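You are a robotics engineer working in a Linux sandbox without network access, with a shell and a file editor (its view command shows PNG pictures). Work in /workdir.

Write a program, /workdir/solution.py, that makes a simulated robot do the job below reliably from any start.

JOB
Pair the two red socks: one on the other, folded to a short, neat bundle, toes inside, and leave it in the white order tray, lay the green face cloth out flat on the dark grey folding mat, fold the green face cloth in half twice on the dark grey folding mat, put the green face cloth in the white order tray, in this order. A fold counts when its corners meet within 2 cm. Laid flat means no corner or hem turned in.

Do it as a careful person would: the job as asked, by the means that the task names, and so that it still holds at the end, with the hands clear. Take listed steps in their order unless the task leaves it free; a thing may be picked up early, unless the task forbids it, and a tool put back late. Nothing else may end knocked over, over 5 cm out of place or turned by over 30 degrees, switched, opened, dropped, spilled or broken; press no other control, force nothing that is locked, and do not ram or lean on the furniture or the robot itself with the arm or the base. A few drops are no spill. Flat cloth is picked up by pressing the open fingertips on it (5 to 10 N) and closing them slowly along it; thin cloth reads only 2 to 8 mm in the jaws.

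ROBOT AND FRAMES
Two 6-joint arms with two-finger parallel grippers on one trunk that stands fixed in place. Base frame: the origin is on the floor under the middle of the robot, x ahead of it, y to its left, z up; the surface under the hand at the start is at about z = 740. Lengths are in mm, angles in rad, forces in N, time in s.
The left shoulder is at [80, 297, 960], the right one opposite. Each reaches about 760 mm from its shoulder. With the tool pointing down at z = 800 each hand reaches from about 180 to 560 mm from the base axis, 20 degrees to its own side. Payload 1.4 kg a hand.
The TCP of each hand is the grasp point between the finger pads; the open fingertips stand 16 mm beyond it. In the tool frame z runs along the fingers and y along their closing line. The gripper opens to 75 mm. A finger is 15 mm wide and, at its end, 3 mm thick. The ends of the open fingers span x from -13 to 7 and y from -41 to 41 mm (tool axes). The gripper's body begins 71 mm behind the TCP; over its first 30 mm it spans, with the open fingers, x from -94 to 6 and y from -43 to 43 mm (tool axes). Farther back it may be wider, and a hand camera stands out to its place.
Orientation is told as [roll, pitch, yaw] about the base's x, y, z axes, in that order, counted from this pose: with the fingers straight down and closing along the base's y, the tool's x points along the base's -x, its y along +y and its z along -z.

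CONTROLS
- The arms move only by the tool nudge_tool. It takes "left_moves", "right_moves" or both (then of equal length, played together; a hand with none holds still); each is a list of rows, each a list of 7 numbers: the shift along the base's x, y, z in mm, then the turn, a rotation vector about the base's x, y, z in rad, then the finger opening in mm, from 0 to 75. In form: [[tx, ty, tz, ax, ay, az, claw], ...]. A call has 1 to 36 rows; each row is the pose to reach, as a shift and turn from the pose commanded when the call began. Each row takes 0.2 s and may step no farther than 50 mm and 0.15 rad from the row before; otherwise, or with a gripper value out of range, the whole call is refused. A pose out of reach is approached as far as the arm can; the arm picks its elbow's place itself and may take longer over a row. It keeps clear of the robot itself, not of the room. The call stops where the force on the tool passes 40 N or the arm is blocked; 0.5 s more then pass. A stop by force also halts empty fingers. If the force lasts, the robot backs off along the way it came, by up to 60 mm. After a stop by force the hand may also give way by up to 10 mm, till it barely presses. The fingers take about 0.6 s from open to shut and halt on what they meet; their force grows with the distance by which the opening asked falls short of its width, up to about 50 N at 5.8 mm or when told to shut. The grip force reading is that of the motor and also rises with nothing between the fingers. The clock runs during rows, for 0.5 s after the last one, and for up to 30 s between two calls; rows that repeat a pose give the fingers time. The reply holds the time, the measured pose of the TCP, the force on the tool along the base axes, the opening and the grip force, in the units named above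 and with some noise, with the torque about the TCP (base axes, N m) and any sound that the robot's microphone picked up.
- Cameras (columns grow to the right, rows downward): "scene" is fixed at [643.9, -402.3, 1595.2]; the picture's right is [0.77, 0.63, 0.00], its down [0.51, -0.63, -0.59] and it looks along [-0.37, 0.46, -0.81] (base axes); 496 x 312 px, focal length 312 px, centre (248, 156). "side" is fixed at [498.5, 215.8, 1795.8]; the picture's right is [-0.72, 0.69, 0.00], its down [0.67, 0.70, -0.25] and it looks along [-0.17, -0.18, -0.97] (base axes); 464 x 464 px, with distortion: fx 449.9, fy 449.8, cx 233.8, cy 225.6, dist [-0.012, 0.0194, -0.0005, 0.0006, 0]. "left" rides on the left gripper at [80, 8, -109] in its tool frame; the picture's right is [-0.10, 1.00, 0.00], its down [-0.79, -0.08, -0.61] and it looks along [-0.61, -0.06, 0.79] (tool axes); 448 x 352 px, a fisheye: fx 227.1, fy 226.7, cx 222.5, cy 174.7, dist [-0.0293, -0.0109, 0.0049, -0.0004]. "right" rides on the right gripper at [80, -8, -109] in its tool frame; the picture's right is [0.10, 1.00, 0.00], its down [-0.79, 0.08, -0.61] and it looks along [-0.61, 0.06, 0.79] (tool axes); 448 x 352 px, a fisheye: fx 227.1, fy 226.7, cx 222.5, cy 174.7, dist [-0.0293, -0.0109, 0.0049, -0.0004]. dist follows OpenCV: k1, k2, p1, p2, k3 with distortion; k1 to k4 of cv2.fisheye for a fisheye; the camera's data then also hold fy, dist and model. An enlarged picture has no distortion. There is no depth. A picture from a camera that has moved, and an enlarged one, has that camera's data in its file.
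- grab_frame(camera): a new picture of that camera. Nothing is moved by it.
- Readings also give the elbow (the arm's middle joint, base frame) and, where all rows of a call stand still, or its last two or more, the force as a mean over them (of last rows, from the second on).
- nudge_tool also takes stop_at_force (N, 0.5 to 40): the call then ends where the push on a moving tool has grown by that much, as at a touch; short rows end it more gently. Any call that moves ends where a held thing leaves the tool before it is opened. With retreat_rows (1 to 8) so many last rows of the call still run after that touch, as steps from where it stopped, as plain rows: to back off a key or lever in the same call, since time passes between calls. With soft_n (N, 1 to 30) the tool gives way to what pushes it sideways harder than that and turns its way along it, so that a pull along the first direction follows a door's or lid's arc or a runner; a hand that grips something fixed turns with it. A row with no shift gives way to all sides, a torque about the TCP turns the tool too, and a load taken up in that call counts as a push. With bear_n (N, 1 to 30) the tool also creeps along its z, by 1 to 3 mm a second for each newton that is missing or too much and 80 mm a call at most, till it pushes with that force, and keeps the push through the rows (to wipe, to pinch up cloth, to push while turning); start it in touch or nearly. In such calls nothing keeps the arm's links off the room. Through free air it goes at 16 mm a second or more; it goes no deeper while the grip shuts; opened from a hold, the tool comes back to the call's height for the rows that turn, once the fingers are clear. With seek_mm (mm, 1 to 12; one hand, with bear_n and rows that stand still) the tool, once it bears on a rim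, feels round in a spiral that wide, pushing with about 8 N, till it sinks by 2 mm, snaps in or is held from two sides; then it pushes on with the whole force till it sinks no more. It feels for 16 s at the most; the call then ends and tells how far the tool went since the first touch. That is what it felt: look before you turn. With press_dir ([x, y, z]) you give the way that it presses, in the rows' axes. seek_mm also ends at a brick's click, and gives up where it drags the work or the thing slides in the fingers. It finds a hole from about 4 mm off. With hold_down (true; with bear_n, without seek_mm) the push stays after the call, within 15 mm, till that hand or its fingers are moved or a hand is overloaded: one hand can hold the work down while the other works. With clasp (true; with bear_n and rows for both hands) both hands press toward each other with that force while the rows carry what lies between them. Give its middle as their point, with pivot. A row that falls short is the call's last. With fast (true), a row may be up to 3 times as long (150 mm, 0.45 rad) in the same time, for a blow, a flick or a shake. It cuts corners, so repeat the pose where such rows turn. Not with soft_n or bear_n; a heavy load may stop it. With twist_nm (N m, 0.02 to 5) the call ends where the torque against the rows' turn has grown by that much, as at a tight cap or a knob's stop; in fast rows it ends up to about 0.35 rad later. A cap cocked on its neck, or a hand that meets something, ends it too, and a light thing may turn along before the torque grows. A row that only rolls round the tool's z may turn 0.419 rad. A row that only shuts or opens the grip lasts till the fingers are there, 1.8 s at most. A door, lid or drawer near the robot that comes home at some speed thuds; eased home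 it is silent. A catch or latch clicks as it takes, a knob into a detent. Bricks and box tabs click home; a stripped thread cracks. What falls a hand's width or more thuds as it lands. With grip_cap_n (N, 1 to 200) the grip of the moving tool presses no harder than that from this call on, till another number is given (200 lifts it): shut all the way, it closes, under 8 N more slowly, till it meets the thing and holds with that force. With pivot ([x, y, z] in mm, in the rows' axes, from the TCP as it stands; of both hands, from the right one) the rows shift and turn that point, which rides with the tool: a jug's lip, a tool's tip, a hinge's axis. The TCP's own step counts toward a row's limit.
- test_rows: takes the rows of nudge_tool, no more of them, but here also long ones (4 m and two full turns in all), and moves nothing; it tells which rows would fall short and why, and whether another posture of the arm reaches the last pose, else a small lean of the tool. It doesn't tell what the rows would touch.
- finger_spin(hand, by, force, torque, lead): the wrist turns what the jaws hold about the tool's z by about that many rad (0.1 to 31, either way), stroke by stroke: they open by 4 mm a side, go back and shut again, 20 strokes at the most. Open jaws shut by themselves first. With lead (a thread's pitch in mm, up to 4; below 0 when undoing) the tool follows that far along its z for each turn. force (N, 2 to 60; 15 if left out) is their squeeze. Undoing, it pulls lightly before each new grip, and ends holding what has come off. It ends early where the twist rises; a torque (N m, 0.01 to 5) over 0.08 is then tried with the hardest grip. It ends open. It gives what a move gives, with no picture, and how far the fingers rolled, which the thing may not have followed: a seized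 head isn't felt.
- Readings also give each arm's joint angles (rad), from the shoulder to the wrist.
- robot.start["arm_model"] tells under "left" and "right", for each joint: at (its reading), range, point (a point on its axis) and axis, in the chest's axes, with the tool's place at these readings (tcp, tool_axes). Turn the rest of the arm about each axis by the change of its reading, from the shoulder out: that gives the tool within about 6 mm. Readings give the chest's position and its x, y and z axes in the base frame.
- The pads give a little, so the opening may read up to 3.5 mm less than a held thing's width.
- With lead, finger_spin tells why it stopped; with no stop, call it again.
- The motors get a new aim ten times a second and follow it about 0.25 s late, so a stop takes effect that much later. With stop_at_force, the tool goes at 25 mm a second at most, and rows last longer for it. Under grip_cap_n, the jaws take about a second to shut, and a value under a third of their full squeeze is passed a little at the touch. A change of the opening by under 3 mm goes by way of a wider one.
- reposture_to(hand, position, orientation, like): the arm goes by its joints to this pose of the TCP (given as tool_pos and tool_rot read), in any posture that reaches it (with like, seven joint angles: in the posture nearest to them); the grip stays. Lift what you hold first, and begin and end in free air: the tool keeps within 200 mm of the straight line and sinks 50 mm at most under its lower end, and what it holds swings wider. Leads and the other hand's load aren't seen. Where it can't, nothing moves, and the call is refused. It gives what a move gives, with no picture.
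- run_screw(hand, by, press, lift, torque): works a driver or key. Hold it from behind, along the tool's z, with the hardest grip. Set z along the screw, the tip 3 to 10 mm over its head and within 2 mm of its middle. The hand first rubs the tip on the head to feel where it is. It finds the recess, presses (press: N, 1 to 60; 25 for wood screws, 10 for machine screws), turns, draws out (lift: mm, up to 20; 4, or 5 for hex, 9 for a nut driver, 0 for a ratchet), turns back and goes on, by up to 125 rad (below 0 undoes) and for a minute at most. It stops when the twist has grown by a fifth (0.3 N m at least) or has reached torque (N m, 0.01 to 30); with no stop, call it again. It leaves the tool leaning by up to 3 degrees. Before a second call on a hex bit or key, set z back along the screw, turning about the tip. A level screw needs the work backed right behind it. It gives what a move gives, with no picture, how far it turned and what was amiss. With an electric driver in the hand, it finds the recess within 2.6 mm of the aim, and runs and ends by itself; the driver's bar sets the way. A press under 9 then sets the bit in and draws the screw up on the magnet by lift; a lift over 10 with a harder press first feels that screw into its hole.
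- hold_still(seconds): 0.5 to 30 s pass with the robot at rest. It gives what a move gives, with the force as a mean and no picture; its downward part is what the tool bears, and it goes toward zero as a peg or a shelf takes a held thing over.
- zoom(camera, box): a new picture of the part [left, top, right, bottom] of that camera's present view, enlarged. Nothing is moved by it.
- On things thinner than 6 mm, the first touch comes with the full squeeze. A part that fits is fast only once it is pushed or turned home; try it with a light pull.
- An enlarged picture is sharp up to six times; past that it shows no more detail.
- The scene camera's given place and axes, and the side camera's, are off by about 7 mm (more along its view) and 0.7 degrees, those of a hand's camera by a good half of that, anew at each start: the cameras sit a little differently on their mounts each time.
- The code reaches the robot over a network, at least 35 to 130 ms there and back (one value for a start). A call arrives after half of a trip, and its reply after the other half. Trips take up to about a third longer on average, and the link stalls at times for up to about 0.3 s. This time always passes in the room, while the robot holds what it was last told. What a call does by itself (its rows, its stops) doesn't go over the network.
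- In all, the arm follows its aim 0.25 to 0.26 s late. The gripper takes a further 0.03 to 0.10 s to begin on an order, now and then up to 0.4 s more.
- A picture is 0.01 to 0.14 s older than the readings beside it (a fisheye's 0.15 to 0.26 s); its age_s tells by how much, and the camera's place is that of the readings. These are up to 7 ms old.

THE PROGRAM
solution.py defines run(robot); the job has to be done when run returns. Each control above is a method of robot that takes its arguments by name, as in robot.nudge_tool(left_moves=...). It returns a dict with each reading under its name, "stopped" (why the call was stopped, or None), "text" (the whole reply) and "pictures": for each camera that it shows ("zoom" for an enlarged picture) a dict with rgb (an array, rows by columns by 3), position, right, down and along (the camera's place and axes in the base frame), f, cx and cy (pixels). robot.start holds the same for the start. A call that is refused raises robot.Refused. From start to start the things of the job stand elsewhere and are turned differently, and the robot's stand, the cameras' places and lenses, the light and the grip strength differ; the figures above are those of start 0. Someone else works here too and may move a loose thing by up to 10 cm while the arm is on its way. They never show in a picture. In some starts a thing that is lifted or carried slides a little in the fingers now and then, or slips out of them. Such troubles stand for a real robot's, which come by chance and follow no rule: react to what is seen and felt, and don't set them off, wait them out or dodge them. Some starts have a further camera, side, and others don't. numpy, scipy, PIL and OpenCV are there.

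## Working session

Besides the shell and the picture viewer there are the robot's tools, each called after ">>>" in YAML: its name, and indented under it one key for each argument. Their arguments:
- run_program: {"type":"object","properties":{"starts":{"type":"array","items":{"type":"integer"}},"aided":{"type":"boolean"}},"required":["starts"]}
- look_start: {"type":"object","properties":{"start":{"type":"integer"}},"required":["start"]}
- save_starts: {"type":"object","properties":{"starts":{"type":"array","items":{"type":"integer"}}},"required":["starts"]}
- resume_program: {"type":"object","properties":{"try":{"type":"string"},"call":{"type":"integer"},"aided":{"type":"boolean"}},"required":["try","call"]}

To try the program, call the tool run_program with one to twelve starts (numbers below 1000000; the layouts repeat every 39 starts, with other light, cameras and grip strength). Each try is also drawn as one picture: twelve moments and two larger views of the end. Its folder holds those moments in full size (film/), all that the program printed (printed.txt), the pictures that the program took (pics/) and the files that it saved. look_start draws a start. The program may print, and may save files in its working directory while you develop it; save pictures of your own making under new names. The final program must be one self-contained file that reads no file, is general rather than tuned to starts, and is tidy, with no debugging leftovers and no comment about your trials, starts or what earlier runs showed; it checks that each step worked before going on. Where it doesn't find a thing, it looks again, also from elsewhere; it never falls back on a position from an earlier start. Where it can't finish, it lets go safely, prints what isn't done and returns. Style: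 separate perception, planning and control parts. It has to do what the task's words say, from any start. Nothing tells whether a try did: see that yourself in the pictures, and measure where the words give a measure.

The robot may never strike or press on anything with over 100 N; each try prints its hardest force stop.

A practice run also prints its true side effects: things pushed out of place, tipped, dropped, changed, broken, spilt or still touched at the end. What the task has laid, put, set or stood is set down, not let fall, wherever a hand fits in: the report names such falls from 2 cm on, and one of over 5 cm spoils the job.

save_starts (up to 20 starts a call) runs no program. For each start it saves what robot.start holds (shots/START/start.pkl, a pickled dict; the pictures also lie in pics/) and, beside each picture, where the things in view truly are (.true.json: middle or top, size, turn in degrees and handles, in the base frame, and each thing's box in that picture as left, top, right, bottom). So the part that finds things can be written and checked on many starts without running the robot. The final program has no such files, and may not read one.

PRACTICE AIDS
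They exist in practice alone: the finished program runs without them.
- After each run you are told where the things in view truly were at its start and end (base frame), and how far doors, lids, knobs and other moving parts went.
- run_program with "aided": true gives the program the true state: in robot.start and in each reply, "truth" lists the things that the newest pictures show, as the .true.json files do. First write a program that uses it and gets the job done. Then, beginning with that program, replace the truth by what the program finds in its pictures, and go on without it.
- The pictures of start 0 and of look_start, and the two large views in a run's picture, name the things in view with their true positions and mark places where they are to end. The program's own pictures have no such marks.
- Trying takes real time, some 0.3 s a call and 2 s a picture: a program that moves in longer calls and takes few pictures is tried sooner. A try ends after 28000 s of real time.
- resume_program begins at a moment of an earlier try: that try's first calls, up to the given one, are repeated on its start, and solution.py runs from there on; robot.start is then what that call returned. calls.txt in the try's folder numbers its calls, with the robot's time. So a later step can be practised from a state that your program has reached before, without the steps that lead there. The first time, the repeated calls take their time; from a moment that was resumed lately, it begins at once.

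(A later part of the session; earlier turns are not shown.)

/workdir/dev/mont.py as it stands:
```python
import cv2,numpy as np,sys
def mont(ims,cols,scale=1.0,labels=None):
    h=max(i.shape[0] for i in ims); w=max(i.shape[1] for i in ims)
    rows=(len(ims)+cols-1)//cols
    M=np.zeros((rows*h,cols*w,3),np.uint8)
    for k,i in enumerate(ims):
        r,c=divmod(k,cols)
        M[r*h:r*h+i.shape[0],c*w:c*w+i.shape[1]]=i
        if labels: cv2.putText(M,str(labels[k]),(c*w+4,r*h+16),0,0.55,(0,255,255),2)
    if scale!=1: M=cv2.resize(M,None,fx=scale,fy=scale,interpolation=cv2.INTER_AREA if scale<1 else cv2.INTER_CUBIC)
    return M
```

```bash
cd /workdir && cat src/p4_plan.py src/p5_control.py src/p6_job.py
```

```text
# ======================================================================================
# Planning: where the hands can go
# ======================================================================================

YAWS = np.radians(np.arange(-180, 180, 5.0))
LEANS = np.arange(-0.21, 0.71, 0.07)

LEVEL = np.zeros(3)

Grip = namedtuple("Grip", "p yaw lean tilt", defaults=(LEVEL,))


def tip_pose(grip):
    return Pose(np.asarray(grip.p, float), turn(grip.tilt) @ tool_axes(grip.yaw, grip.lean))


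def tilted(way, angle):
    """The turn that tips the top of a hand toward the way."""
    return np.r_[left_of(way[:2]), 0] * angle


def closing_along(way, weight):
    """A cost for each yaw that favours a closing line along the way."""
    return weight * wrap(YAWS + np.pi / 2 - heading(way), np.pi) ** 2


class Space:
    """Finds poses that the arms reach, clear of the robot, of each other, of the bench and of the tray."""

    def __init__(self, chains):
        self.chains = chains
        self.tray = None

    def _off_robot(self, balls):
        """Distance from the beam that carries the arms and from the shoulders on it."""
        x, y, z = np.moveaxis(balls[..., :10, :], -1, 0)
        beam = length(np.maximum(np.stack([x - 168, np.abs(y) - 470, z - 935], -1), 0))
        shoulder = length(np.stack([x - 60, np.abs(y) - 300, z - 960], -1)) - 80
        return (np.minimum(beam, shoulder) - Kinematics.RADII[:10]).min(-1)

    def _off_bench(self, balls):
        balls, radii = balls[..., 1:9, :], Kinematics.RADII[1:9]
        floor = MAT_Z if self.tray is None else MAT_Z + TRAY_HEIGHT * (self.tray.margin(balls) > -radii - 10)
        return (balls[..., 2] - radii - floor).min(-1)

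    def eased(self, hand, tool):
        """The pose itself or, where the arm cannot take it, one close by."""
        chain = self.chains[hand]
        inward = unit((chain.base - tool.p) * [1, 1, 0])
        roll = chain.solve(tool)[2]
        tool = Pose(tool.p, tool.R @ turn(UP * (np.clip(roll, 0.1 - chain.most_roll, chain.most_roll - 0.1) - roll)))
        tilts = turn(np.multiply.outer(np.arange(0, 1.3, 0.02), np.cross(UP, inward))) @ tool.R
        points = tool.p + (tool.R - tilts) @ TIP
        for pull in range(0, 200, 5):
            _, slack, roll = chain.solve(Pose(points + pull * inward, tilts))
            fits = (slack > 0.03) & (np.abs(roll) < chain.most_roll - 0.02)
            if fits.any():
                tool = Pose(points[fits.argmax()] + pull * inward, tilts[fits.argmax()])
                break
        for _ in range(20):
            lack = -self._off_robot(chain.balls(tool))
            if lack < 1:
                break
            tool = Pose(tool.p + [lack, 0, 0], tool.R)
        return tool

    def costs(self, hand, point, tilt=LEVEL):
        """The cost of touching the point, for each yaw and lean; infinite where it cannot be done."""
        chain, (_, R) = self.chains[hand], tip_pose(Grip(point, *np.meshgrid(YAWS, LEANS, indexing="ij"), tilt))
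        tool = tool_at(Pose(np.asarray(point, float), R))
        slack = np.minimum(*(chain.solve(Pose(tool.p + lift * UP, R))[1] for lift in (-12, 25)))
        slack = np.minimum(slack, chain.most_roll - 0.15 - np.abs(chain.solve(tool)[2]))
        balls = chain.balls(tool)
        room = np.minimum(self._off_robot(balls), self._off_bench(balls) - 14)
        if self.tray is not None:
            fingers = point + np.multiply.outer([-24, 24], R[..., 1])
            room = np.minimum(room, np.abs(self.tray.margin(fingers)).min(0) - 10)
            room = np.minimum(room, np.abs(self.tray.margin(point)) - 22)
        cost = (LEANS - 0.1) ** 2 + 0.3 * np.exp(-np.maximum(slack, 0) / 0.12) + 0.3 * np.exp(-np.maximum(room, 0) / 12)
        return np.where((slack > 0.07) & (room > 0), cost, np.inf)

    def hold(self, points, wishes, tilt=LEVEL):
        """The best Grips at the points, given a cost for each yaw of each hand, and their cost."""
        options = {}
        for hand, point in points.items():
            cost = self.costs(hand, point, tilt) + wishes[hand][:, None]
            best = np.argsort(cost, axis=None)[:120 if len(points) > 1 else 1]
            yaws, leans = np.unravel_index(best, cost.shape)
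            options[hand] = (cost[yaws, leans], Grip(point, YAWS[yaws], LEANS[leans], tilt))
        total = next(iter(options.values()))[0]
        if len(points) > 1:
            left, right = (self.chains[hand].balls(tool_at(tip_pose(options[hand][1]))) for hand in points)
            apart = np.array([(length(one[:, None, None] - right) - Kinematics.RADII[:, None, None]
                               - Kinematics.RADII).min((0, 2)) for one in left])
            total = np.add.outer(*(cost for cost, _ in options.values()))
            total = np.where(apart > 0, total + 0.6 * np.exp(-np.maximum(apart, 0) / 15), np.inf)
        chosen = np.unravel_index(total.argmin(), total.shape)
        return {hand: Grip(grip.p, grip.yaw[k], grip.lean[k], tilt)
                for (hand, (_, grip)), k in zip(options.items(), chosen)}, total.min()

    def carry(self, picks, places, wishes, twist=0.0, stiffness=3.0, tilts=(LEVEL, LEVEL)):
        """Grips for taking something at the picks and setting it, turned by twist, at the places."""
        wrung = stiffness * (YAWS - YAWS[:, None] - twist) ** 2
        ahead = {hand: (self.costs(hand, places[hand], tilts[1]).min(1) + wrung).min(1) for hand in picks}
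        first, cost = self.hold(picks, {hand: wishes[hand] + ahead[hand] for hand in picks}, tilts[0])
        last, more = self.hold(places, {hand: stiffness * (YAWS - first[hand].yaw - twist) ** 2 for hand in picks},
                               tilts[1])
        return first, last, cost + more


# ======================================================================================
# Planning: the face cloth
# ======================================================================================

ANY_YAW = np.zeros(len(YAWS))


def cloth_place(mat, tray):
    """The square on the mat, within reach and clear of the tray, where the cloth is to lie."""
    def badness(square):
        rim = np.concatenate([np.linspace(a, b, 12) for a, b in zip(square.corners, np.roll(square.corners, 1, 0))])
        return (3 * max(0, 14 - mat.margin(rim).min()) + 2 * max(0, 32 + tray.margin(rim).max())
                + 0.3 * abs(square.x - 420) + 0.2 * abs(square.y - mat.y))

    return min((Rect(*(mat.centre + shift), mat.yaw, CLOTH_SIDE, CLOTH_SIDE)
                for shift in product(range(-60, 61, 4), range(-100, 21, 4))), key=badness)


def plan_drag(space, corners, place, chance):
    """One hand takes the heap by its side nearest to the mat and draws it across the mat."""
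    plans = []
    for corner, hand in product(corners, HANDS):
        way = unit(place.centre - np.mean([c.p for c in corners], axis=0))
        pick = at_height(corner.p + 18 * corner.inward, MAT_Z)
        first, last, cost = space.carry({hand: pick}, {hand: at_height(place.centre + 95 * way, MAT_Z)},
                                        {hand: ANY_YAW}, stiffness=0.1)
        plans.append((cost - 0.3 * corner.score - corner.p @ way / 100 + chance.normal(0, 0.1), first, last))
    cost, first, last = min(plans, key=lambda plan: plan[0])
    return (first, last) if np.isfinite(cost) else None


def plan_lift(space, outline, corners, place, chance):
    """Two grips, best at neighbouring corners, by which the cloth is hung up and laid on its place."""
    pairs = []
    for a, b in combinations(corners, 2):
        span, aside = length(a.p - b.p) / CLOTH_SIDE, (outline - a.p) @ left_of(unit(b.p - a.p))
        if 0.5 < span < 1.08:
            bulge = min(aside.max(), -aside.min())
            pairs.append((bulge / 60 - a.score - b.score - 0.7 * span + chance.normal(0, 0.07), a, b))
    places = {hand: at_height(place.centre + [13 - CLOTH_SIDE / 2, 126 * SIDE[hand]], MAT_Z) for hand in HANDS}
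    best, best_cost = None, np.inf
    for pair_cost, *pair in sorted(pairs, key=lambda pair: pair[0])[:8]:
        for left, right in permutations(pair):
            twist = wrap(np.pi / 2 - heading(left.p - right.p))
            cost = pair_cost + 0.2 * twist ** 2
            if cost < best_cost and abs(twist) < 1.9:
                picks = {hand: at_height(c.p + 22 * c.inward, MAT_Z) for hand, c in zip(HANDS, (left, right))}
                first, last, strain = space.carry(picks, places, dict.fromkeys(HANDS, ANY_YAW), twist, 0.4)
                if cost + 0.3 * strain < best_cost:
                    best, best_cost = (first, last), cost + 0.3 * strain
    return best


def arch(first, last, top, count=8):
    """Poses along a pointed arch from one grip to another."""
    poses = []
    for angle in np.linspace(0, np.pi, count + 1)[1:]:
        share = (1 - np.cos(angle)) / 2
        rise = top * (np.sin(angle) + 1 - abs(np.cos(angle))) / 2
        p, *attitude = (a + share * (b - a) for a, b in zip(first, last))
        poses.append(tip_pose(Grip(p + rise * UP, *attitude)))
    return poses


# ======================================================================================
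# Control
# ======================================================================================

STIFFNESS = np.array([70.0, 70.0, 70.0, 30.0, 30.0, 10.0]) * 1000      # of the joints, N mm / rad

Way = namedtuple("Way", "p R gap", defaults=(None, None, None))


def between(a, b, share):
    return Pose(a.p + share * (b.p - a.p), turn(share * turn_vector(b.R @ a.R.T)) @ a.R)


def rows_needed(a, b, step, twist):
    return max(length(b.p - a.p) / step, length(turn_vector(b.R @ a.R.T)) / twist, 0.1)


class Arm:
    """One arm: its readings, its commanded pose, and both as true poses of the fingertips."""

    def __init__(self, hand, start):
        self.hand = hand
        self.chain = Kinematics(start["arm_model"][hand], np.array(start["chest position"]))
        self.calibration = None
        self.update(start)
        self.command, self.gap, self.sunk = self.read, 75.0, np.zeros(6)

    def update(self, reply):
        rotation = Rotation.from_euler("xyz", reply[self.hand + "_tool_rot"]).as_matrix()
        self.read = Pose(np.array(reply[self.hand + "_tool_pos"]), rotation @ tool_axes(0))
        self.jacobian = self.chain.jacobian(self.read)
        self.opening = reply[self.hand + "_finger_gap"]

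    def _true_tip(self, tool):
        if self.calibration:
            tool = self.calibration.true_tool(self.hand, tool, self.chain.jacobian(tool))
        return Pose(tool.p + tool.R @ TIP, tool.R)

    @property
    def tip(self):
        """Where the fingertips are."""
        return self._true_tip(self.read)

    @property
    def aim(self):
        """Where the fingertips are told to be."""
        return self._true_tip(self.command)

    def command_for(self, tip):
        command = tool = tool_at(tip)
        for _ in range(2 if self.calibration else 0):
            shift, twist = self.calibration.tool_error(self.hand, self.chain.jacobian(command))
            command = Pose(tool.p - shift, twist.T @ tool.R)
        return command

    def give(self, force):
        """The shift and turn by which the command must lead the tool to push straight down so hard."""
        push = -force * UP
        return self.jacobian @ (self.jacobian.T @ np.r_[push, np.cross(self.read.R @ TIP, push)] / STIFFNESS)


class Body:
    """Moves the hands and takes pictures, all in the calibrated frame."""

    def __init__(self, robot):
        self.robot = robot
        self.arms = {hand: Arm(hand, robot.start) for hand in HANDS}
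        self.space = Space({hand: arm.chain for hand, arm in self.arms.items()})
        self.plain = {name: View(picture) for name, picture in robot.start["pictures"].items()}
        self.fixed = [name for name in self.plain if name not in HANDS]
        self.calibration = None

    def use(self, calibration):
        self.calibration = calibration
        for arm in self.arms.values():
            arm.calibration = calibration

    def _play(self, rows):
        """Plays rows of (commanded pose, opening) for each hand; returns why it stopped, or None."""
        for first in range(0, len(next(iter(rows.values()))), 36):
            moves = {}
            for hand in rows:
                start = self.arms[hand].command
                moves[hand + "_moves"] = [np.r_[pose.p - start.p, turn_vector(pose.R @ start.R.T), gap].tolist()
                                          for pose, gap in rows[hand][first:first + 36]]
            reply = self.robot.nudge_tool(**moves)
            problem = reply["stopped"] or next((key for key in reply if "out of reach" in key), None)
            for hand, arm in self.arms.items():
                arm.update(reply)
                if hand in rows:
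                    arm.command, arm.gap = rows[hand][first:first + 36][-1]
                    if problem:
                        arm.command, arm.sunk = arm.read, np.zeros(6)
            if problem:
                return problem
        return None

    def move(self, ways, speed=220.0, rest=0):
        """Leads each hand through its list of Ways, in step with the other; what a Way omits is kept."""
        rows = {hand: [(self.arms[hand].command, self.arms[hand].gap)] for hand in ways}
        aims = {hand: self.arms[hand].aim for hand in ways}
        legs = list(zip(*ways.values()))
        for leg, leg_speed in zip(legs, np.broadcast_to(speed, len(legs))):
            spans = {}
            for hand, way in zip(ways, leg):
                aims[hand] = Pose(aims[hand].p if way.p is None else np.asarray(way.p, float),
                                  aims[hand].R if way.R is None else way.R)
                start, gap = rows[hand][-1]
                goal = self.space.eased(hand, self.arms[hand].command_for(aims[hand]))
                spans[hand] = (start, goal, gap, gap if way.gap is None else way.gap)
            count = int(np.ceil(max(max(rows_needed(a, b, 0.2 * leg_speed, 0.13), abs(to - gap) / leg_speed * 5)
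                                    for a, b, gap, to in spans.values())))
            for share in np.arange(1, count + 1) / count:
                poses = {hand: self.space.eased(hand, between(a, b, share)) for hand, (a, b, _, _) in spans.items()}
                pieces = int(np.ceil(max(rows_needed(rows[hand][-1][0], poses[hand], 49, 0.147) for hand in ways)))
                for hand, (_, _, gap, to) in spans.items():
                    last = rows[hand][-1][0]
                    rows[hand] += [(between(last, poses[hand], (k + 1) / pieces), gap + share * (to - gap))
                                   for k in range(pieces)]
        return self._play({hand: r[1:] + r[-1:] * rest for hand, r in rows.items()})

    def shift(self, shifts, gap=None, **options):
        return self.move({hand: [Way(self.arms[hand].aim.p + shift, None, gap)] for hand, shift in shifts.items()},
                         **options)

    def close_in(self, targets, speed=100.0):
        """Goes on by what the fingertips still lack of the targets, which makes up for the soft joints."""
        return self.shift({hand: target - self.arms[hand].tip.p for hand, target in targets.items()}, speed=speed)

    def press(self, force, hands, gap=None, rows=2, slides=None):
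        """Sets the downward push of the soft arms and leads the fingers to the gap."""
        plan = {}
        for hand in hands:
            arm = self.arms[hand]
            give = arm.give(force) - arm.sunk
            arm.sunk = arm.sunk + give
            plan[arm] = (give + np.r_[slides[hand] if slides else (0, 0), 0, 0, 0, 0], arm.gap if gap is None else gap)
            rows = max(rows, int(np.ceil(length(give[:3]) / 20)))
        self._play({arm.hand: [(Pose(arm.command.p + give[:3] * k / rows + UP * ((rows - k) % 2) * 1.5,
                                     turn(give[3:] * k / rows) @ arm.command.R), arm.gap + (to - arm.gap) * k / rows)
                               for k in range(1, rows + 1)] for arm, (give, to) in plan.items()})

    def wait(self, seconds):
        reply = self.robot.hold_still(seconds=seconds)
        for arm in self.arms.values():
            arm.update(reply)

    def _in_turn(self, ways, points, far_first):
        """Moves hands that work close to each other one after the other."""
        if len(ways) == 1 or points["left"][1] - points["right"][1] > 200:
            return self.move(ways, rest=2)
        problems = [self.move({hand: ways[hand]}, rest=2)
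                    for hand in sorted(ways, key=lambda hand: points[hand][0], reverse=far_first)]
        return problems[0] or problems[1]

    def hover(self, grips, gap, height=75.0):
        """Brings the open hands over their grips."""
        ways = {}
        for hand, grip in grips.items():
            p, tip = self.arms[hand].aim.p, tip_pose(grip)
            ways[hand] = [Way(at_height(p, max(p[2], 850))), Way(at_height(tip.p, 860), tip.R, gap),
                          Way(tip.p + height * UP, tip.R)]
        return self._in_turn(ways, {hand: grip.p for hand, grip in grips.items()}, True)

    def pinch(self, grips, force=6.0, slides=None):
        """Presses the open fingertips on the fabric and closes them along it."""
        self.move({hand: [Way(grip.p + 22 * UP, tip_pose(grip).R)] for hand, grip in grips.items()}, rest=1)
        self.close_in({hand: grip.p + UP for hand, grip in grips.items()})
        self.press(force, grips)
        self.press(force, grips, 0, 7, slides)
        self.press(0, grips)

    def holds(self, hand):
        return self.arms[hand].opening > 0.9

    def park(self, hands=HANDS):
        """Swings the empty hands up and aside, out of the cameras' way."""
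        ways = {}
        for hand in hands:
            p = self.arms[hand].aim.p
            ways[hand] = [Way(at_height(p, max(p[2], 850))), Way([260, 500 * SIDE[hand], 940], tool_axes(0.0), 40)]
        return self._in_turn(ways, {hand: self.arms[hand].aim.p for hand in hands}, False)

    def _true(self, camera, view):
        if not self.calibration:
            return view
        arm = self.arms.get(camera)
        return self.calibration.true_view(camera, view, *((arm.read, arm.jacobian) if arm else ()))

    def raw_picture(self, camera):
        return View(self.robot.grab_frame(camera=camera)["pictures"][camera])

    def picture(self, camera):
        return self._true(camera, self.raw_picture(camera))

    def raw_close_up(self, camera, points):
        """An enlarged picture of a fixed camera that holds the points."""
        pixels = self._true(camera, self.plain[camera]).pixels(points)
        size = np.array(self.plain[camera].rgb.shape[1::-1])
        low, high = np.clip(pixels.min(0), 0, size - 20), np.clip(pixels.max(0), 20, size)
        box = np.r_[low, np.maximum(high, low + 20)].round().astype(int).tolist()
        return View(self.robot.zoom(camera=camera, box=box)["pictures"]["zoom"])

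    def close_up(self, camera, points):
        return self._true(camera, self.raw_close_up(camera, points))


# ======================================================================================
# The job
# ======================================================================================

def box_points(low, high, height=0.0):
    return np.array(list(product((low[0], high[0]), (low[1], high[1]), (MAT_Z, MAT_Z + height))))


def calibrate(body):
    """Finds the mat and measures the cameras' and the hands' errors against it."""
    body.park()
    mat = None
    for camera in body.fixed:
        mat = mat or find_mat(body.raw_picture(camera))
    if mat is None:
        raise Unfinished("the folding mat was not found")
    shots = []
    for camera in body.fixed:
        view = body.raw_close_up(camera, box_points(mat.corners.min(0) - 30, mat.corners.max(0) + 30))
        shots.append(Shot(camera, view, mat_edges(view, mat), None, None, [], 0))
    for ahead, aside, z, yaw, lean in ((-70, 150, 930, -0.3, 0.2), (-70, 160, 825, -0.8, 0.0),
                                       (-40, 130, 825, 0.5, 0.1), (90, 140, 830, -0.3, 0.5)):
        ways = {}
        for hand, arm in body.arms.items():
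            reach = mat.centre + [ahead, aside * SIDE[hand]] - arm.chain.base[:2]
            place = arm.chain.base[:2] + unit(reach) * min(length(reach), 460 + 200 * lean)
            ways[hand] = [Way(at_height(place, z), tool_axes(yaw * SIDE[hand], lean))]
        body.move(ways, rest=4)
        for hand, arm in body.arms.items():
            view = body.raw_picture(hand)
            shots.append(Shot(hand, view, mat_edges(view, mat), arm.read, arm.jacobian,
                              find_fingertips(view, arm.read, arm.opening), arm.opening))
    calibration = Calibration(body.plain, mat)
    calibration.fit(shots)
    body.use(calibration)
    return shots
```

```bash
cd /workdir && cat dev/hook.py dev/exp.py dev/exp2.py dev/exp3.py; cat solution.py
```

```text
"""development harness: logs every call, keeps the truth"""
import sys,os,pickle,time,json
import numpy as np, cv2
np.set_printoptions(precision=1,suppress=True,linewidth=200)
class Spy:
    def __init__(s,robot):
        s.r=robot; s.start=robot.start; s.Refused=robot.Refused; s.n=0; s.truth=robot.start.get('truth'); s.f=open('log.txt','w'); s.rec=[]; s.t0=time.time(); s.clock=0; s.body=None; s.quiet=False
        s.number=int(os.getcwd().split('start')[-1].split('_')[0])
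    def log(s,*a): print(*a,file=s.f,flush=True)
    def __getattr__(s,name):
        def call(**kw):
            r=getattr(s.r,name)(**kw); s.n+=1
            if r.get('truth'): s.truth=r['truth']
            s.clock=r.get('clock',s.clock)
            if name in('nudge_tool','hold_still'):
                s.rec.append((s.n,name,kw,{k:v for k,v in r.items() if k not in('pictures','truth','text')}))
                t=f"#{s.n} [{s.clock:.0f}|{time.time()-s.t0:.0f}] {name[:5]} {({k:v for k,v in kw.items() if 'moves' not in k and k!='press_dir'}) or ''}"
                for h in('left','right'):
                    if h+'_moves' in kw:
                        p=r[h+'_tool_pos']
                        if s.body:
                            s.body.arms[h].update(r); p=s.body.arms[h].tip.p
                        t+=f" {h[0].upper()}{len(kw[h+'_moves'])} {np.array(p)} Fz={r[h+'_contact_force'][2]} g={r[h+'_finger_gap']}/{r[h+'_gripper_force']:.0f}"
                if r['stopped']: t+=' STOP '+r['stopped'][:90]
                for k in r:
                    if 'reach' in k or 'sound' in k or 'clear' in k: t+=f' !{k[:24]}: {str(r[k])[-90:]}'
                s.log(t)
            return r
        return call
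    def things(s,name): return [t for t in (s.truth or []) if t['name']==name]
    def save(s): pickle.dump(s.rec,open('rec.pkl','wb'))
def saveimg(name,rgb): cv2.imwrite(name+'.png',np.ascontiguousarray(rgb[...,::-1]))
def begin(robot,fresh=False):
    import work as W
    spy=Spy(robot); b=W.Body(spy); spy.body=b
    f=f'/workdir/dev/cal_{spy.number}.pkl'
    if fresh or not os.path.exists(f):
        shots=W.calibrate(b); pickle.dump((b.calibration,shots),open(f,'wb'))
    else: b.use(pickle.load(open(f,'rb'))[0])
    return spy,b
def resume(robot):
    import work as W
    spy=Spy(robot); st=pickle.load(open(f'/workdir/shots/{spy.number}/start.pkl','rb'))
    spy.start=st; b=W.Body(spy); spy.body=b; b.use(pickle.load(open(f'/workdir/dev/cal_{spy.number}.pkl','rb'))[0])
    b.wait(0.5)
    for a in b.arms.values(): a.command=a.read; a.gap=a.opening if a.opening>20 else 0
    return spy,b
def snap(b,name,centre,rad=150,h=60,cams=('scene','side')):
    import work as W
    c=np.array(centre[:2],float); ims=[]
    for cam in cams:
        if cam in W.HANDS: ims.append(b.raw_picture(cam).rgb)
        elif cam in b.plain: ims.append(b.close_up(cam,W.box_points(c-rad,c+rad,h)).rgb)
    b.robot.k=getattr(b.robot,'__dict__').get('k',0)+1
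    for cam,im in zip(cams,ims): saveimg(f's{b.robot.k:02d}_{name}_{cam}',im)
from work import *
from hook import *
import pickle
FREE=np.zeros(len(YAWS))
def cloth(spy): return spy.things('green face cloth')[0]
def socks(b):
    m=b.calibration.mat; g=Grid(m.centre-240,m.centre+240,2.)
    v=b.close_up('scene',box_points(m.centre-210,m.centre+210))
    return sorted([read_sock(g.xy[p],2.) for p in parts(red_mask(g.warp(v,749)),1500)],key=lambda s:s.heel[0])
def true_tray(b):
    t=[t for t in b.robot.things('white order tray') if 'top' in t][0]
    b.space.tray=Rect(*t['top'][:2],np.radians(t['yaw']-90),340,210)
def clear_socks(b):
    h='left'
    for k,S in enumerate(socks(b)):
        p=at_height(S.at(S.size-100)[0],742); g,_=b.space.hold({h:p},{h:closing_along(left_of(S.at(S.size-100)[1]),.1)}); R=tip_pose(g[h]).R
        b.move({h:[Way(at_height(p,830),R,70),Way(at_height(p,735),R),Way(gap=0)]},speed=240,rest=2)
        q=b.calibration.mat.centre*[0,1]+[330+80*k,440]
        b.move({h:[Way(at_height(p,960)),Way(at_height(q,960),tool_axes(0,.1)),Way(at_height(q,830)),Way(gap=70)]},speed=240,rest=2)
    b.park([h])
def look(b,name,cams=('side','scene')):
    m=b.calibration.mat; g=Grid(m.centre-[260,480],m.centre+[300,300],3.)
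    v=b.picture('side'); pts=g.xy[parts(green_mask(g.warp(v,750)),200)[0]]
    lo,hi=pts.min(0)-25,pts.max(0)+25
    V={c:b.close_up(c,box_points(lo,hi,40)) if c not in HANDS else b.picture(c) for c in cams}
    b.robot.k=b.robot.__dict__.get('k',0)+1
    pickle.dump((V,lo,hi,{h:a.tip for h,a in b.arms.items()}),open(f'look{b.robot.k:02d}.pkl','wb'))
    g=Grid(lo,hi,1.); top=g.warp(V['side'],747); mask=parts(green_mask(top),200)[0]
    out=evenly(g.outline(mask)); C=find_corners(out)
    return g,top,mask,out,C,f's{b.robot.k:02d}_{name}'
def draw(L,marks=(),text=''):
    g,top,mask,out,C,name=L; im=np.ascontiguousarray(top[...,::-1]).copy()
    I=lambda p:tuple(int(v) for v in g.cells(p).round())
    for c in C: cv2.putText(im,f'{c.score*10:.0f}',I(c.p-c.inward*12+[-4,4]),0,.45,(0,255,255),1)
    for p in marks: cv2.circle(im,I(p),6,(0,0,255),2)
    cv2.putText(im,f'{np.sqrt(mask.sum()):.0f} {text}',(3,im.shape[0]-5),0,.5,(255,255,255),1)
    cv2.imwrite(name+'.png',im)
from exp import *
def see(b,colour=green_mask,z=745,cam=None):
    cam=cam or b.cam; g=Grid(BENCH.low,BENCH.xy[-1,-1],3.)
    pts=g.xy[parts(colour(g.warp(b.picture(cam),750)),200)[0]]; lo,hi=pts.min(0)-25,pts.max(0)+25
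    v=b.close_up(cam,box_points(lo,hi,15)); g=Grid(lo,hi,1.); top=g.warp(v,z)
    return Sight(g,top,parts(colour(top),200)[0],z)
def show(b,S,name,marks=(),text='',lines=()):
    b.robot.k=b.robot.__dict__.get('k',0)+1; g=S.grid; im=np.ascontiguousarray(S.top[...,::-1]).copy(); n=f's{b.robot.k:02d}_{name}'
    pickle.dump(S,open(n+'.pkl','wb'))
    I=lambda p:tuple(int(v) for v in g.cells(p).round())
    for p in marks: cv2.circle(im,I(p),3,(0,0,255),-1)
    cv2.putText(im,text,(3,im.shape[0]-5),0,.5,(255,255,255),1); cv2.imwrite(n+'.png',im)
def refine(b,S,G,colour=green_mask):
    out={}
    for h,g in G.items():
        v=b.picture(h); d,e=drift(v,S,colour,g.p); b.robot.log('drift',h,d,round(e,3))
        out[h]=g._replace(p=g.p+np.r_[d,0]) if e<.06 else g
    return out
def sep(b): return length(b.arms['left'].tip.p-b.arms['right'].tip.p)/2
def let_down(b,hands):
    b.move({h:[Way(at_height(b.arms[h].tip.p,752)),Way(gap=36),Way(at_height(b.arms[h].tip.p,800))] for h in hands},rest=1); b.park(hands)
def take(b,S,G,gap,slides=None,least=1.5):
    if b.hover(G,gap): b.park(); return None
    G=refine(b,S,G); b.pinch(G,slides=slides)
    b.shift({h:UP*22 for h in G},speed=100,rest=1)
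    b.robot.log('took',[b.arms[h].opening for h in G])
    if min(b.arms[h].opening for h in G)<least: let_down(b,list(G)); return None
    return G
def flatness(S,place,mat):
    q=four_corners(S.outline); sides=length(q-np.roll(q,1,0)); tips=cKDTree(S.outline).query(q)[0]; sh=S.shade()
    yaw=wrap(heading(q[1]-q[0]),np.pi/2); dark=(sh<-.08).sum()
    ok=sides.min()>265 and np.ptp(sides)<13 and tips.max()<10 and dark<250 and abs(yaw)<.15 and mat.margin(q).min()>0 and abs(S.centre[0]-place.x)<30
    return ok,q,f'{sides.min():.0f}-{sides.max():.0f} t{tips.max():.0f} d{dark} y{np.degrees(yaw):.0f} m{mat.margin(q).min():.0f}'
def lay_flat(b,place,rng):
    m=b.calibration.mat
    for it in range(7):
        S=see(b); ok,q,text=flatness(S,place,m)
        if ok: show(b,S,'flat',text=text); return S,q
        C=find_corners(S.outline); plan=plan_lift(b.space,S.outline,C,place,rng) if length(S.centre-place.centre)<170 else None
        if not plan:
            f,e=plan_drag(b.space,C,place,rng); (h,)=f; show(b,S,'drag',[f[h].p],text)
            if not take(b,S,f,40): continue
            way=unit(e[h].p-f[h].p); R=tip_pose(e[h]).R
            b.move({h:[Way(f[h].p+way*30+UP*50),Way(e[h].p-way*30+UP*40,R),Way(e[h].p+UP*10,R),Way(gap=40),Way(e[h].p+way*12+UP*55)]},speed=[200,200,120,200,200]); b.park([h]); continue
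        f,e=plan; show(b,S,'lift',[f[h].p for h in HANDS],text)
        if not take(b,S,f,34): continue
        half=min(sep(b),120)-6; x0=e['left'].p[0]; R={h:tool_axes(e[h].yaw*.7,.6) for h in HANDS}
        P=lambda h,x,z:np.array([x,place.y+SIDE[h]*half,z])
        b.move({h:[Way(f[h].p+UP*60),Way(P(h,x0+250,1060),R[h])] for h in HANDS})
        while half<200 and all(b.holds(h) for h in HANDS):
            half+=12; b.move({h:[Way(P(h,x0+250,1060),R[h])] for h in HANDS},speed=80,rest=1)
            if half-sep(b)>9: half=sep(b)+3; break
        b.move({h:[Way(P(h,x0+390,1040),R[h])] for h in HANDS},speed=150,rest=3)
        b.move({h:[Way(P(h,x0+70,772),tip_pose(e[h]).R),Way(P(h,x0,752),tip_pose(e[h]).R)] for h in HANDS},speed=[170,100],rest=1)
        b.move({h:[Way(gap=36),Way(P(h,x0-6,795)+[0,SIDE[h]*8,0])] for h in HANDS}); b.park()
    return None,None
def named(q,yaw=0):
    c=q.mean(0); return {(int(np.sign(p[0]-c[0])),int(np.sign(p[1]-c[1]))):p for p in q}
def fold(b,S,picks,places,closing,gap,slides,z,least,w=1.,over=3):
    f,e,cost=b.space.carry({h:at_height(p,742) for h,p in picks.items()},{h:at_height(p,742) for h,p in places.items()},{h:closing_along(closing,w) for h in picks})
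    b.robot.log('fold',round(cost,2),{h:np.degrees([f[h].yaw,f[h].lean,e[h].yaw,e[h].lean]) for h in f})
    if not np.isfinite(cost) or not take(b,S,f,gap,slides,least): return False
    A={}
    for h in f:
        sl=np.r_[slides[h],0] if slides else 0; way=unit(e[h].p-f[h].p)
        f[h]=f[h]._replace(p=f[h].p+sl); e[h]=e[h]._replace(p=at_height(e[h].p+sl+way*over,z))
        A[h]=arch(f[h],e[h]._replace(p=e[h].p+UP*10),length(e[h].p-f[h].p)/2-8)
    b.move({h:[Way(*p) for p in A[h]] for h in f},speed=150,rest=1)
    b.close_in({h:e[h].p for h in f}); b.robot.log('at',{h:b.arms[h].tip.p-e[h].p for h in f},[b.arms[h].opening for h in f])
    b.move({h:[Way(b.arms[h].aim.p+UP*2-(np.r_[slides[h],0] if slides else 0),gap=gap),Way(b.arms[h].aim.p+way*10+UP*45-(np.r_[slides[h],0] if slides else 0))] for h in f},speed=[80,150])
    b.park(list(f)); return True
from exp2 import *
def eye(b,name,p,rad=70,cams=('scene',)):
    if b.eyes: snap(b,name,p,rad,40,cams)
class V(dict):
    __getattr__=dict.get
def edge_take(b,G,out,v,name='p'):
    """G: grips at the inner finger's point"""
    span=v.depth+v.margin; gap=span/np.cos(v.tilt); o=np.r_[out,0]
    C={h:G[h]._replace(p=G[h].p+o*span/2) for h in G}
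    if b.hover(C,gap): b.park(); return None
    b.move({h:[Way(C[h].p+(22+gap/2*v.tilt)*UP)] for h in G},rest=1)
    b.close_in({h:C[h].p+UP*(1+gap/2*np.sin(v.tilt)) for h in G}); b.press(v.force,G)
    h0=b.watch if b.watch in G else list(G)[0]
    b.press(v.force,G,0,7,{h:-out*span/2*v.share for h in G}); b.press(0,G)
    eye(b,name+'shut',C[h0].p,cams=(h0,))
    return {h:G[h]._replace(p=at_height(b.arms[h].tip.p,742)) for h in G}
def fold3(b,S,edges,places,v,name='f'):
    out=unit(sum(edges[h]-places[h] for h in edges)); o=np.r_[out,0]
    picks={h:at_height(p-out*v.depth,742) for h,p in edges.items()}; T={h:at_height(places[h]+out*(v.depth-v.over),v.z) for h in edges}
    f,e,cost=b.space.carry(picks,T,{h:closing_along(out,2.) for h in edges},tilts=(tilted(out,v.tilt),tilted(-out,v.back)))
    b.robot.log('fold',round(cost,2),{h:np.degrees([f[h].yaw,f[h].lean,e[h].yaw,e[h].lean]) for h in f},picks)
    if not np.isfinite(cost): return False
    g=edge_take(b,f,out,v,name)
    if not g: return False
    b.robot.log('tip-pick',{h:g[h].p-f[h].p for h in f})
    A={h:arch(g[h],e[h]._replace(p=e[h].p+UP*8),length(e[h].p-f[h].p)/2+v.top) for h in f}
    h0=b.watch if b.watch in f else list(f)[0]
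    b.move({h:[Way(*p) for p in A[h][:2]] for h in f},speed=120,rest=1)
    b.robot.log('took',[b.arms[h].opening for h in f])
    b.move({h:[Way(*p) for p in A[h][2:]] for h in f},speed=[150]*4+[120]*2,rest=1)
    b.close_in(T); b.robot.log('at',{h:b.arms[h].tip.p-T[h] for h in f},[b.arms[h].opening for h in f])
    eye(b,name+'at',e[h0].p,cams=('scene',h0))
    front=-o*np.cos(v.back)-UP*np.sin(v.back); axis=-o*np.sin(v.back)+UP*np.cos(v.back)
    b.move({h:[Way(b.arms[h].aim.p+UP*v.rise+front*v.open/2*v.sweep,gap=v.open)] for h in f},speed=80)
    eye(b,name+'open',e[h0].p,cams=(h0,))
    b.move({h:[Way(b.arms[h].aim.p-o*v.away+axis*15),Way(b.arms[h].aim.p-o*v.away+axis*50)] for h in f},speed=150)
    b.park(list(f)); return True
def first(b,tag='f1',**k):
    v=V(depth=24,margin=9,tilt=.05,iy=16,share=1.,top=-5,over=0,force=6,z=752,back=0,rise=2,open=33,sweep=1,away=20); v.update(k)
    S=see(b,cam='side',z=744); Q=named(four_corners(S.outline))
    P=lambda sx,s:Q[sx,s]+unit(Q[sx,-s]-Q[sx,s])*v.iy
    ok=fold3(b,S,{h:P(1,SIDE[h]) for h in HANDS},{h:P(-1,SIDE[h]) for h in HANDS},v,tag); report(b,tag,Q,746); return ok
def second(b,tag='f2',**k):
    v=V(depth=32,margin=12,tilt=.15,ix=0,share=1.,top=-5,over=0,force=6,z=762,back=.55,rise=3,open=30,sweep=-1,away=10,s=1); v.update(k)
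    S=see(b,cam='side',z=747); Q=named(four_corners(S.outline)); s=v.s
    P=lambda s:(Q[1,s]+Q[-1,s])/2+unit(Q[1,s]-Q[-1,s])*v.ix; out=unit(P(s)-P(-s))
    h=min(HANDS,key=lambda h:b.space.carry({h:at_height(P(s)-out*v.depth,742)},{h:at_height(P(-s)+out*v.depth,v.z)},{h:closing_along(out,2)},tilts=(tilted(out,v.tilt),tilted(-out,v.back)))[2])
    ok=fold3(b,S,{h:P(s)},{h:P(-s)},v,tag); report(b,tag,Q,749); return ok
def report(b,tag,Q,z):
    for cam in ('side','scene'):
        S=see(b,cam=cam,z=z); q=four_corners(S.outline); sides=length(q-np.roll(q,1,0))
        show(b,S,tag+'R'+cam,list(Q.values()),' '.join(f'{v:.0f}' for v in sides))
def counter():
    f='/workdir/dev/counter'; n=int(open(f).read()); open(f,'w').write(str(n+1)); return n
import sys; sys.path.insert(0,'/workdir/dev')
from exp3 import *
def run(robot):
    spy,b=resume(robot); b.cam='side'; n=counter()
    b.space.tray=Rect(*(b.calibration.mat.centre+[0,285]),0,340,210)
    b.watch='left' if b.plain['scene'].position[1]>0 else 'right'
    v1=[dict(top=-20),dict(top=-20,z=758,rise=5,sweep=0,away=15),dict(top=-35,z=758,rise=5,back=.3,sweep=0,away=10),dict(top=-20,z=765,rise=5,sweep=0,open=44,away=10)][n%4]
    v2=[dict(top=-20),dict(top=-20,depth=22),dict(top=-20,back=0,z=785,over=-10,open=60,sweep=0,away=0),dict(top=-20,depth=22,tilt=.45)][n%4]
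    spy.log(n,v1,v2); b.eyes=False
    first(b,**v1); b.eyes=True; second(b,**v2)
```

```bash
cd /workdir && ls runs | tr '\n' ' ' | cut -c1-1500; echo; ls runs/007_start0 | head -40; cat dev/rows.py dev/grid.py; nproc; free -g | head -2
```

```text
003_start0 004_start10 004_start2 005_start0 005_start10 005_start12 005_start2 006_start2 007_start0 007_start10 007_start12 007_start2 007_start6 007_start7 008_start0 008_start1 008_start10 008_start11 008_start12 008_start2 008_start3 008_start4 008_start5 008_start6 008_start7 008_start8 009_start12 010_start0 010_start1 010_start11 010_start12 010_start2 010_start4 010_start7 010_start8 011_start0 011_start1 011_start10 011_start12 011_start13 011_start2 011_start3 011_start5 011_start6 011_start7 011_start8 011_start9 012_start7 013_start2 014_start2 015_start2 016_start2 017_start2 

calls.txt
film
film.png
log.txt
pics
printed.txt
rec.pkl
s01_stack_side.png
s02_mid1_scene.png
s03_fold1_side.png
s04_fold2_scene.png
s04_fold2_side.png
solution.py
"""one row per start: rows.py RUN pattern [cell size]"""
import sys,glob,os,re; sys.path.insert(0,'/workdir/dev')
from mont import *
run,pat=sys.argv[1:3]; cell=int(sys.argv[3]) if len(sys.argv)>3 else 220; only=sys.argv[4].split(',') if len(sys.argv)>4 else None
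R=[]
for d in sorted(glob.glob(f'/workdir/runs/{run}_start*'),key=lambda d:int(d.split('start')[-1])):
    if only and d.split('start')[-1] not in only: continue
    fs=sorted(f for p in pat.split(',') for f in glob.glob(d+'/'+p)); row=[]
    for f in fs:
        im=cv2.imread(f); s=cell/max(im.shape[:2]); im=cv2.resize(im,None,fx=s,fy=s,interpolation=cv2.INTER_AREA if s<1 else cv2.INTER_CUBIC)
        c=np.zeros((cell,cell,3),np.uint8); c[:im.shape[0],:im.shape[1]]=im[:cell,:cell]
        cv2.putText(c,d.split('start')[-1]+' '+os.path.basename(f)[1:-4][:18],(2,11),0,.4,(0,255,255),1); row.append(c)
    if row: R.append(np.hstack(row))
W=max(r.shape[1] for r in R); k=max(1,int(np.sqrt(len(R)*cell/W*1.2)))
cv2.imwrite('/workdir/dev/m1.png',mont(R,k))
"""grid.py RUN pattern cols cell"""
import sys,glob,os; import cv2,numpy as np
run,pat=sys.argv[1:3]; cols=int(sys.argv[3]); cell=int(sys.argv[4]); T=[]
for d in sorted(glob.glob(f'/workdir/runs/{run}*'),key=lambda d:int(d.split('start')[-1])):
  for f in sorted(f for p in pat.split(',') for f in glob.glob(d+'/'+p)):
    im=cv2.imread(f); s=cell/max(im.shape[:2]); im=cv2.resize(im,None,fx=s,fy=s,interpolation=cv2.INTER_AREA if s<1 else cv2.INTER_CUBIC)
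    c=np.zeros((cell,cell,3),np.uint8); c[:im.shape[0],:im.shape[1]]=im[:cell,:cell]
    cv2.putText(c,d.split('start')[-1]+' '+os.path.basename(f)[1:-4][:22],(2,11),0,.4,(0,255,255),1); T.append(c)
while len(T)%cols: T.append(T[0]*0)
cv2.imwrite('/workdir/dev/m1.png',np.vstack([np.hstack(T[i:i+cols]) for i in range(0,len(T),cols)]))
2
               total        used        free      shared  buff/cache   available
Mem:               3           0           3           0           0           3
```

```bash
cd /workdir && cat runs/007_start0/solution.py; python3 dev/rows.py 007 "s*.png" 250
```

```text
import sys; sys.path.insert(0,'/workdir/dev')
from work import *
from hook import *
def socks(b):
    m=b.calibration.mat; g=Grid(m.centre-240,m.centre+240,2.)
    v=b.close_up('scene',box_points(m.centre-210,m.centre+210))
    return sorted([read_sock(g.xy[p],2.) for p in parts(red_mask(g.warp(v,749)),1500)],key=lambda s:s.heel[0])
def pinch(b,G,z=744,force=6,close=0):
    b.move({h:[Way(at_height(p,840),R,g),Way(at_height(p,z+22))] for h,(p,R,g) in G.items()},rest=1)
    b.shift({h:at_height(p,z)-b.arms[h].tip.p for h,(p,R,g) in G.items()},speed=100)
    b.press(force,G)
    b.press(force,G,{h:close for h in G},rows=7)
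    b.press(0,G)
def grip(b,h,p,yaw):
    for lean in (.2,.3,.4,.5,.55):
        if b.arms[h].reaches(at_height(p,735),tool_axes(yaw,lean)) and b.arms[h].reaches(at_height(p,840),tool_axes(yaw,lean)): break
    return tool_axes(yaw,lean)
def arc(a,z0,c,z1,yaw0,yaw1,l0,l1,k=0.8,n=8):
    r=length(c-a)/2
    return [Way(at_height(a+(c-a)*(1-np.cos(t))/2,z0+(z1-z0)*t/np.pi+k*r*np.sin(t)),tool_axes(yaw0+(yaw1-yaw0)*t/np.pi,l0+(l1-l0)*t/np.pi)) for t in np.linspace(0,np.pi,n+1)[1:]]
def run(robot):
    print('wall',time.time()%10000)
    spy,b=begin(robot); b.park(); var={0:0,2:1,10:2,12:0,6:1,7:2}[spy.number]
    A,B=socks(b)
    c=A.heel-[20,0]
    S={'right':45,'left':B.size-32}
    G={h:(B.at(S[h])[0],grip(b,h,B.at(S[h])[0],heading(B.at(S[h])[0]-b.arms[h].base)),36) for h in HANDS}
    pinch(b,G,746)
    T={h:A.at(S[h])[0] for h in G}
    b.move({h:[Way(at_height(G[h][0],800)),Way(at_height(T[h]+[30,0],815)),Way(at_height(T[h],772))] for h in G},speed=150,rest=1)
    b.shift({h:at_height(T[h],750)-b.arms[h].tip.p for h in G},speed=100)
    b.press(3,G); b.press(3,G,{h:38 for h in G},rows=5); b.press(0,G)
    b.park(); snap(b,'stack',c,cams=['side'])
    spy.log(spy.things('red sock'))
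    # toe fold
    f1,f2=A.at(100)[0],A.at(205)[0]; chord=unit(f2-f1); w=A.at(0)[1]
    s=25; a=A.at(s)[0]; land=f1+chord*(100-s-15)
    y0=heading(w); y1=2*heading(unit(w+chord))-y0
    h='right'
    if var==0: pinch(b,{h:(a,tool_axes(y0,.5),75)},743); ways=arc(a,742,land,775,y0,y1,.5,-.4)
    if var==1: pinch(b,{h:(a,tool_axes(y0,.5),44)},750); ways=arc(a,742,land,775,y0,y1,.5,-.4)
    if var==2:
        a=A.at(15)[0]; land=f1+chord*(100-25-15)
        pinch(b,{h:(a,tool_axes(y0-np.pi/2,.1),50)},748); ways=arc(a,742,land,775,y0-np.pi/2,y1-np.pi/2,.1,.1)
    b.move({h:ways[:4]},speed=150); snap(b,'mid1',c,cams=['scene'])
    b.move({h:ways[4:]},speed=150,rest=1)
    b.shift({h:np.r_[chord*5,3]},gap=60); b.shift({h:np.r_[chord*20,60]})
    b.park([h]); snap(b,'fold1',c,cams=['side'])
    spy.log(spy.things('red sock'))
    h='left'; w=-A.at(300)[1]; y0=heading(w); y1=2*heading(unit(w-chord))-y0
    s=20; a=A.at(A.size-s)[0]; land=f2-chord*(A.size-205-s-22)
    if var==0: pinch(b,{h:(a,tool_axes(y0,.5),75)},743); ways=arc(a,742,land,790,y0,y1,.5,-.4)
    if var==1: pinch(b,{h:(a,tool_axes(y0,.5),44)},750); ways=arc(a,742,land,790,y0,y1,.5,-.4)
    if var==2:
        a=A.at(A.size-12)[0]
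        pinch(b,{h:(a,tool_axes(y0+np.pi/2,.1),50)},748); ways=arc(a,742,land,790,y0+np.pi/2,y1+np.pi/2,.1,.1)
    b.move({h:ways},speed=150,rest=1)
    b.shift({h:np.r_[-chord*5,3]},gap=60); b.shift({h:np.r_[-chord*20,60]})
    b.park([h]); snap(b,'fold2',c,rad=90)
    spy.log(spy.things('red sock'))
    spy.save(); print('wall',time.time()%10000)
```

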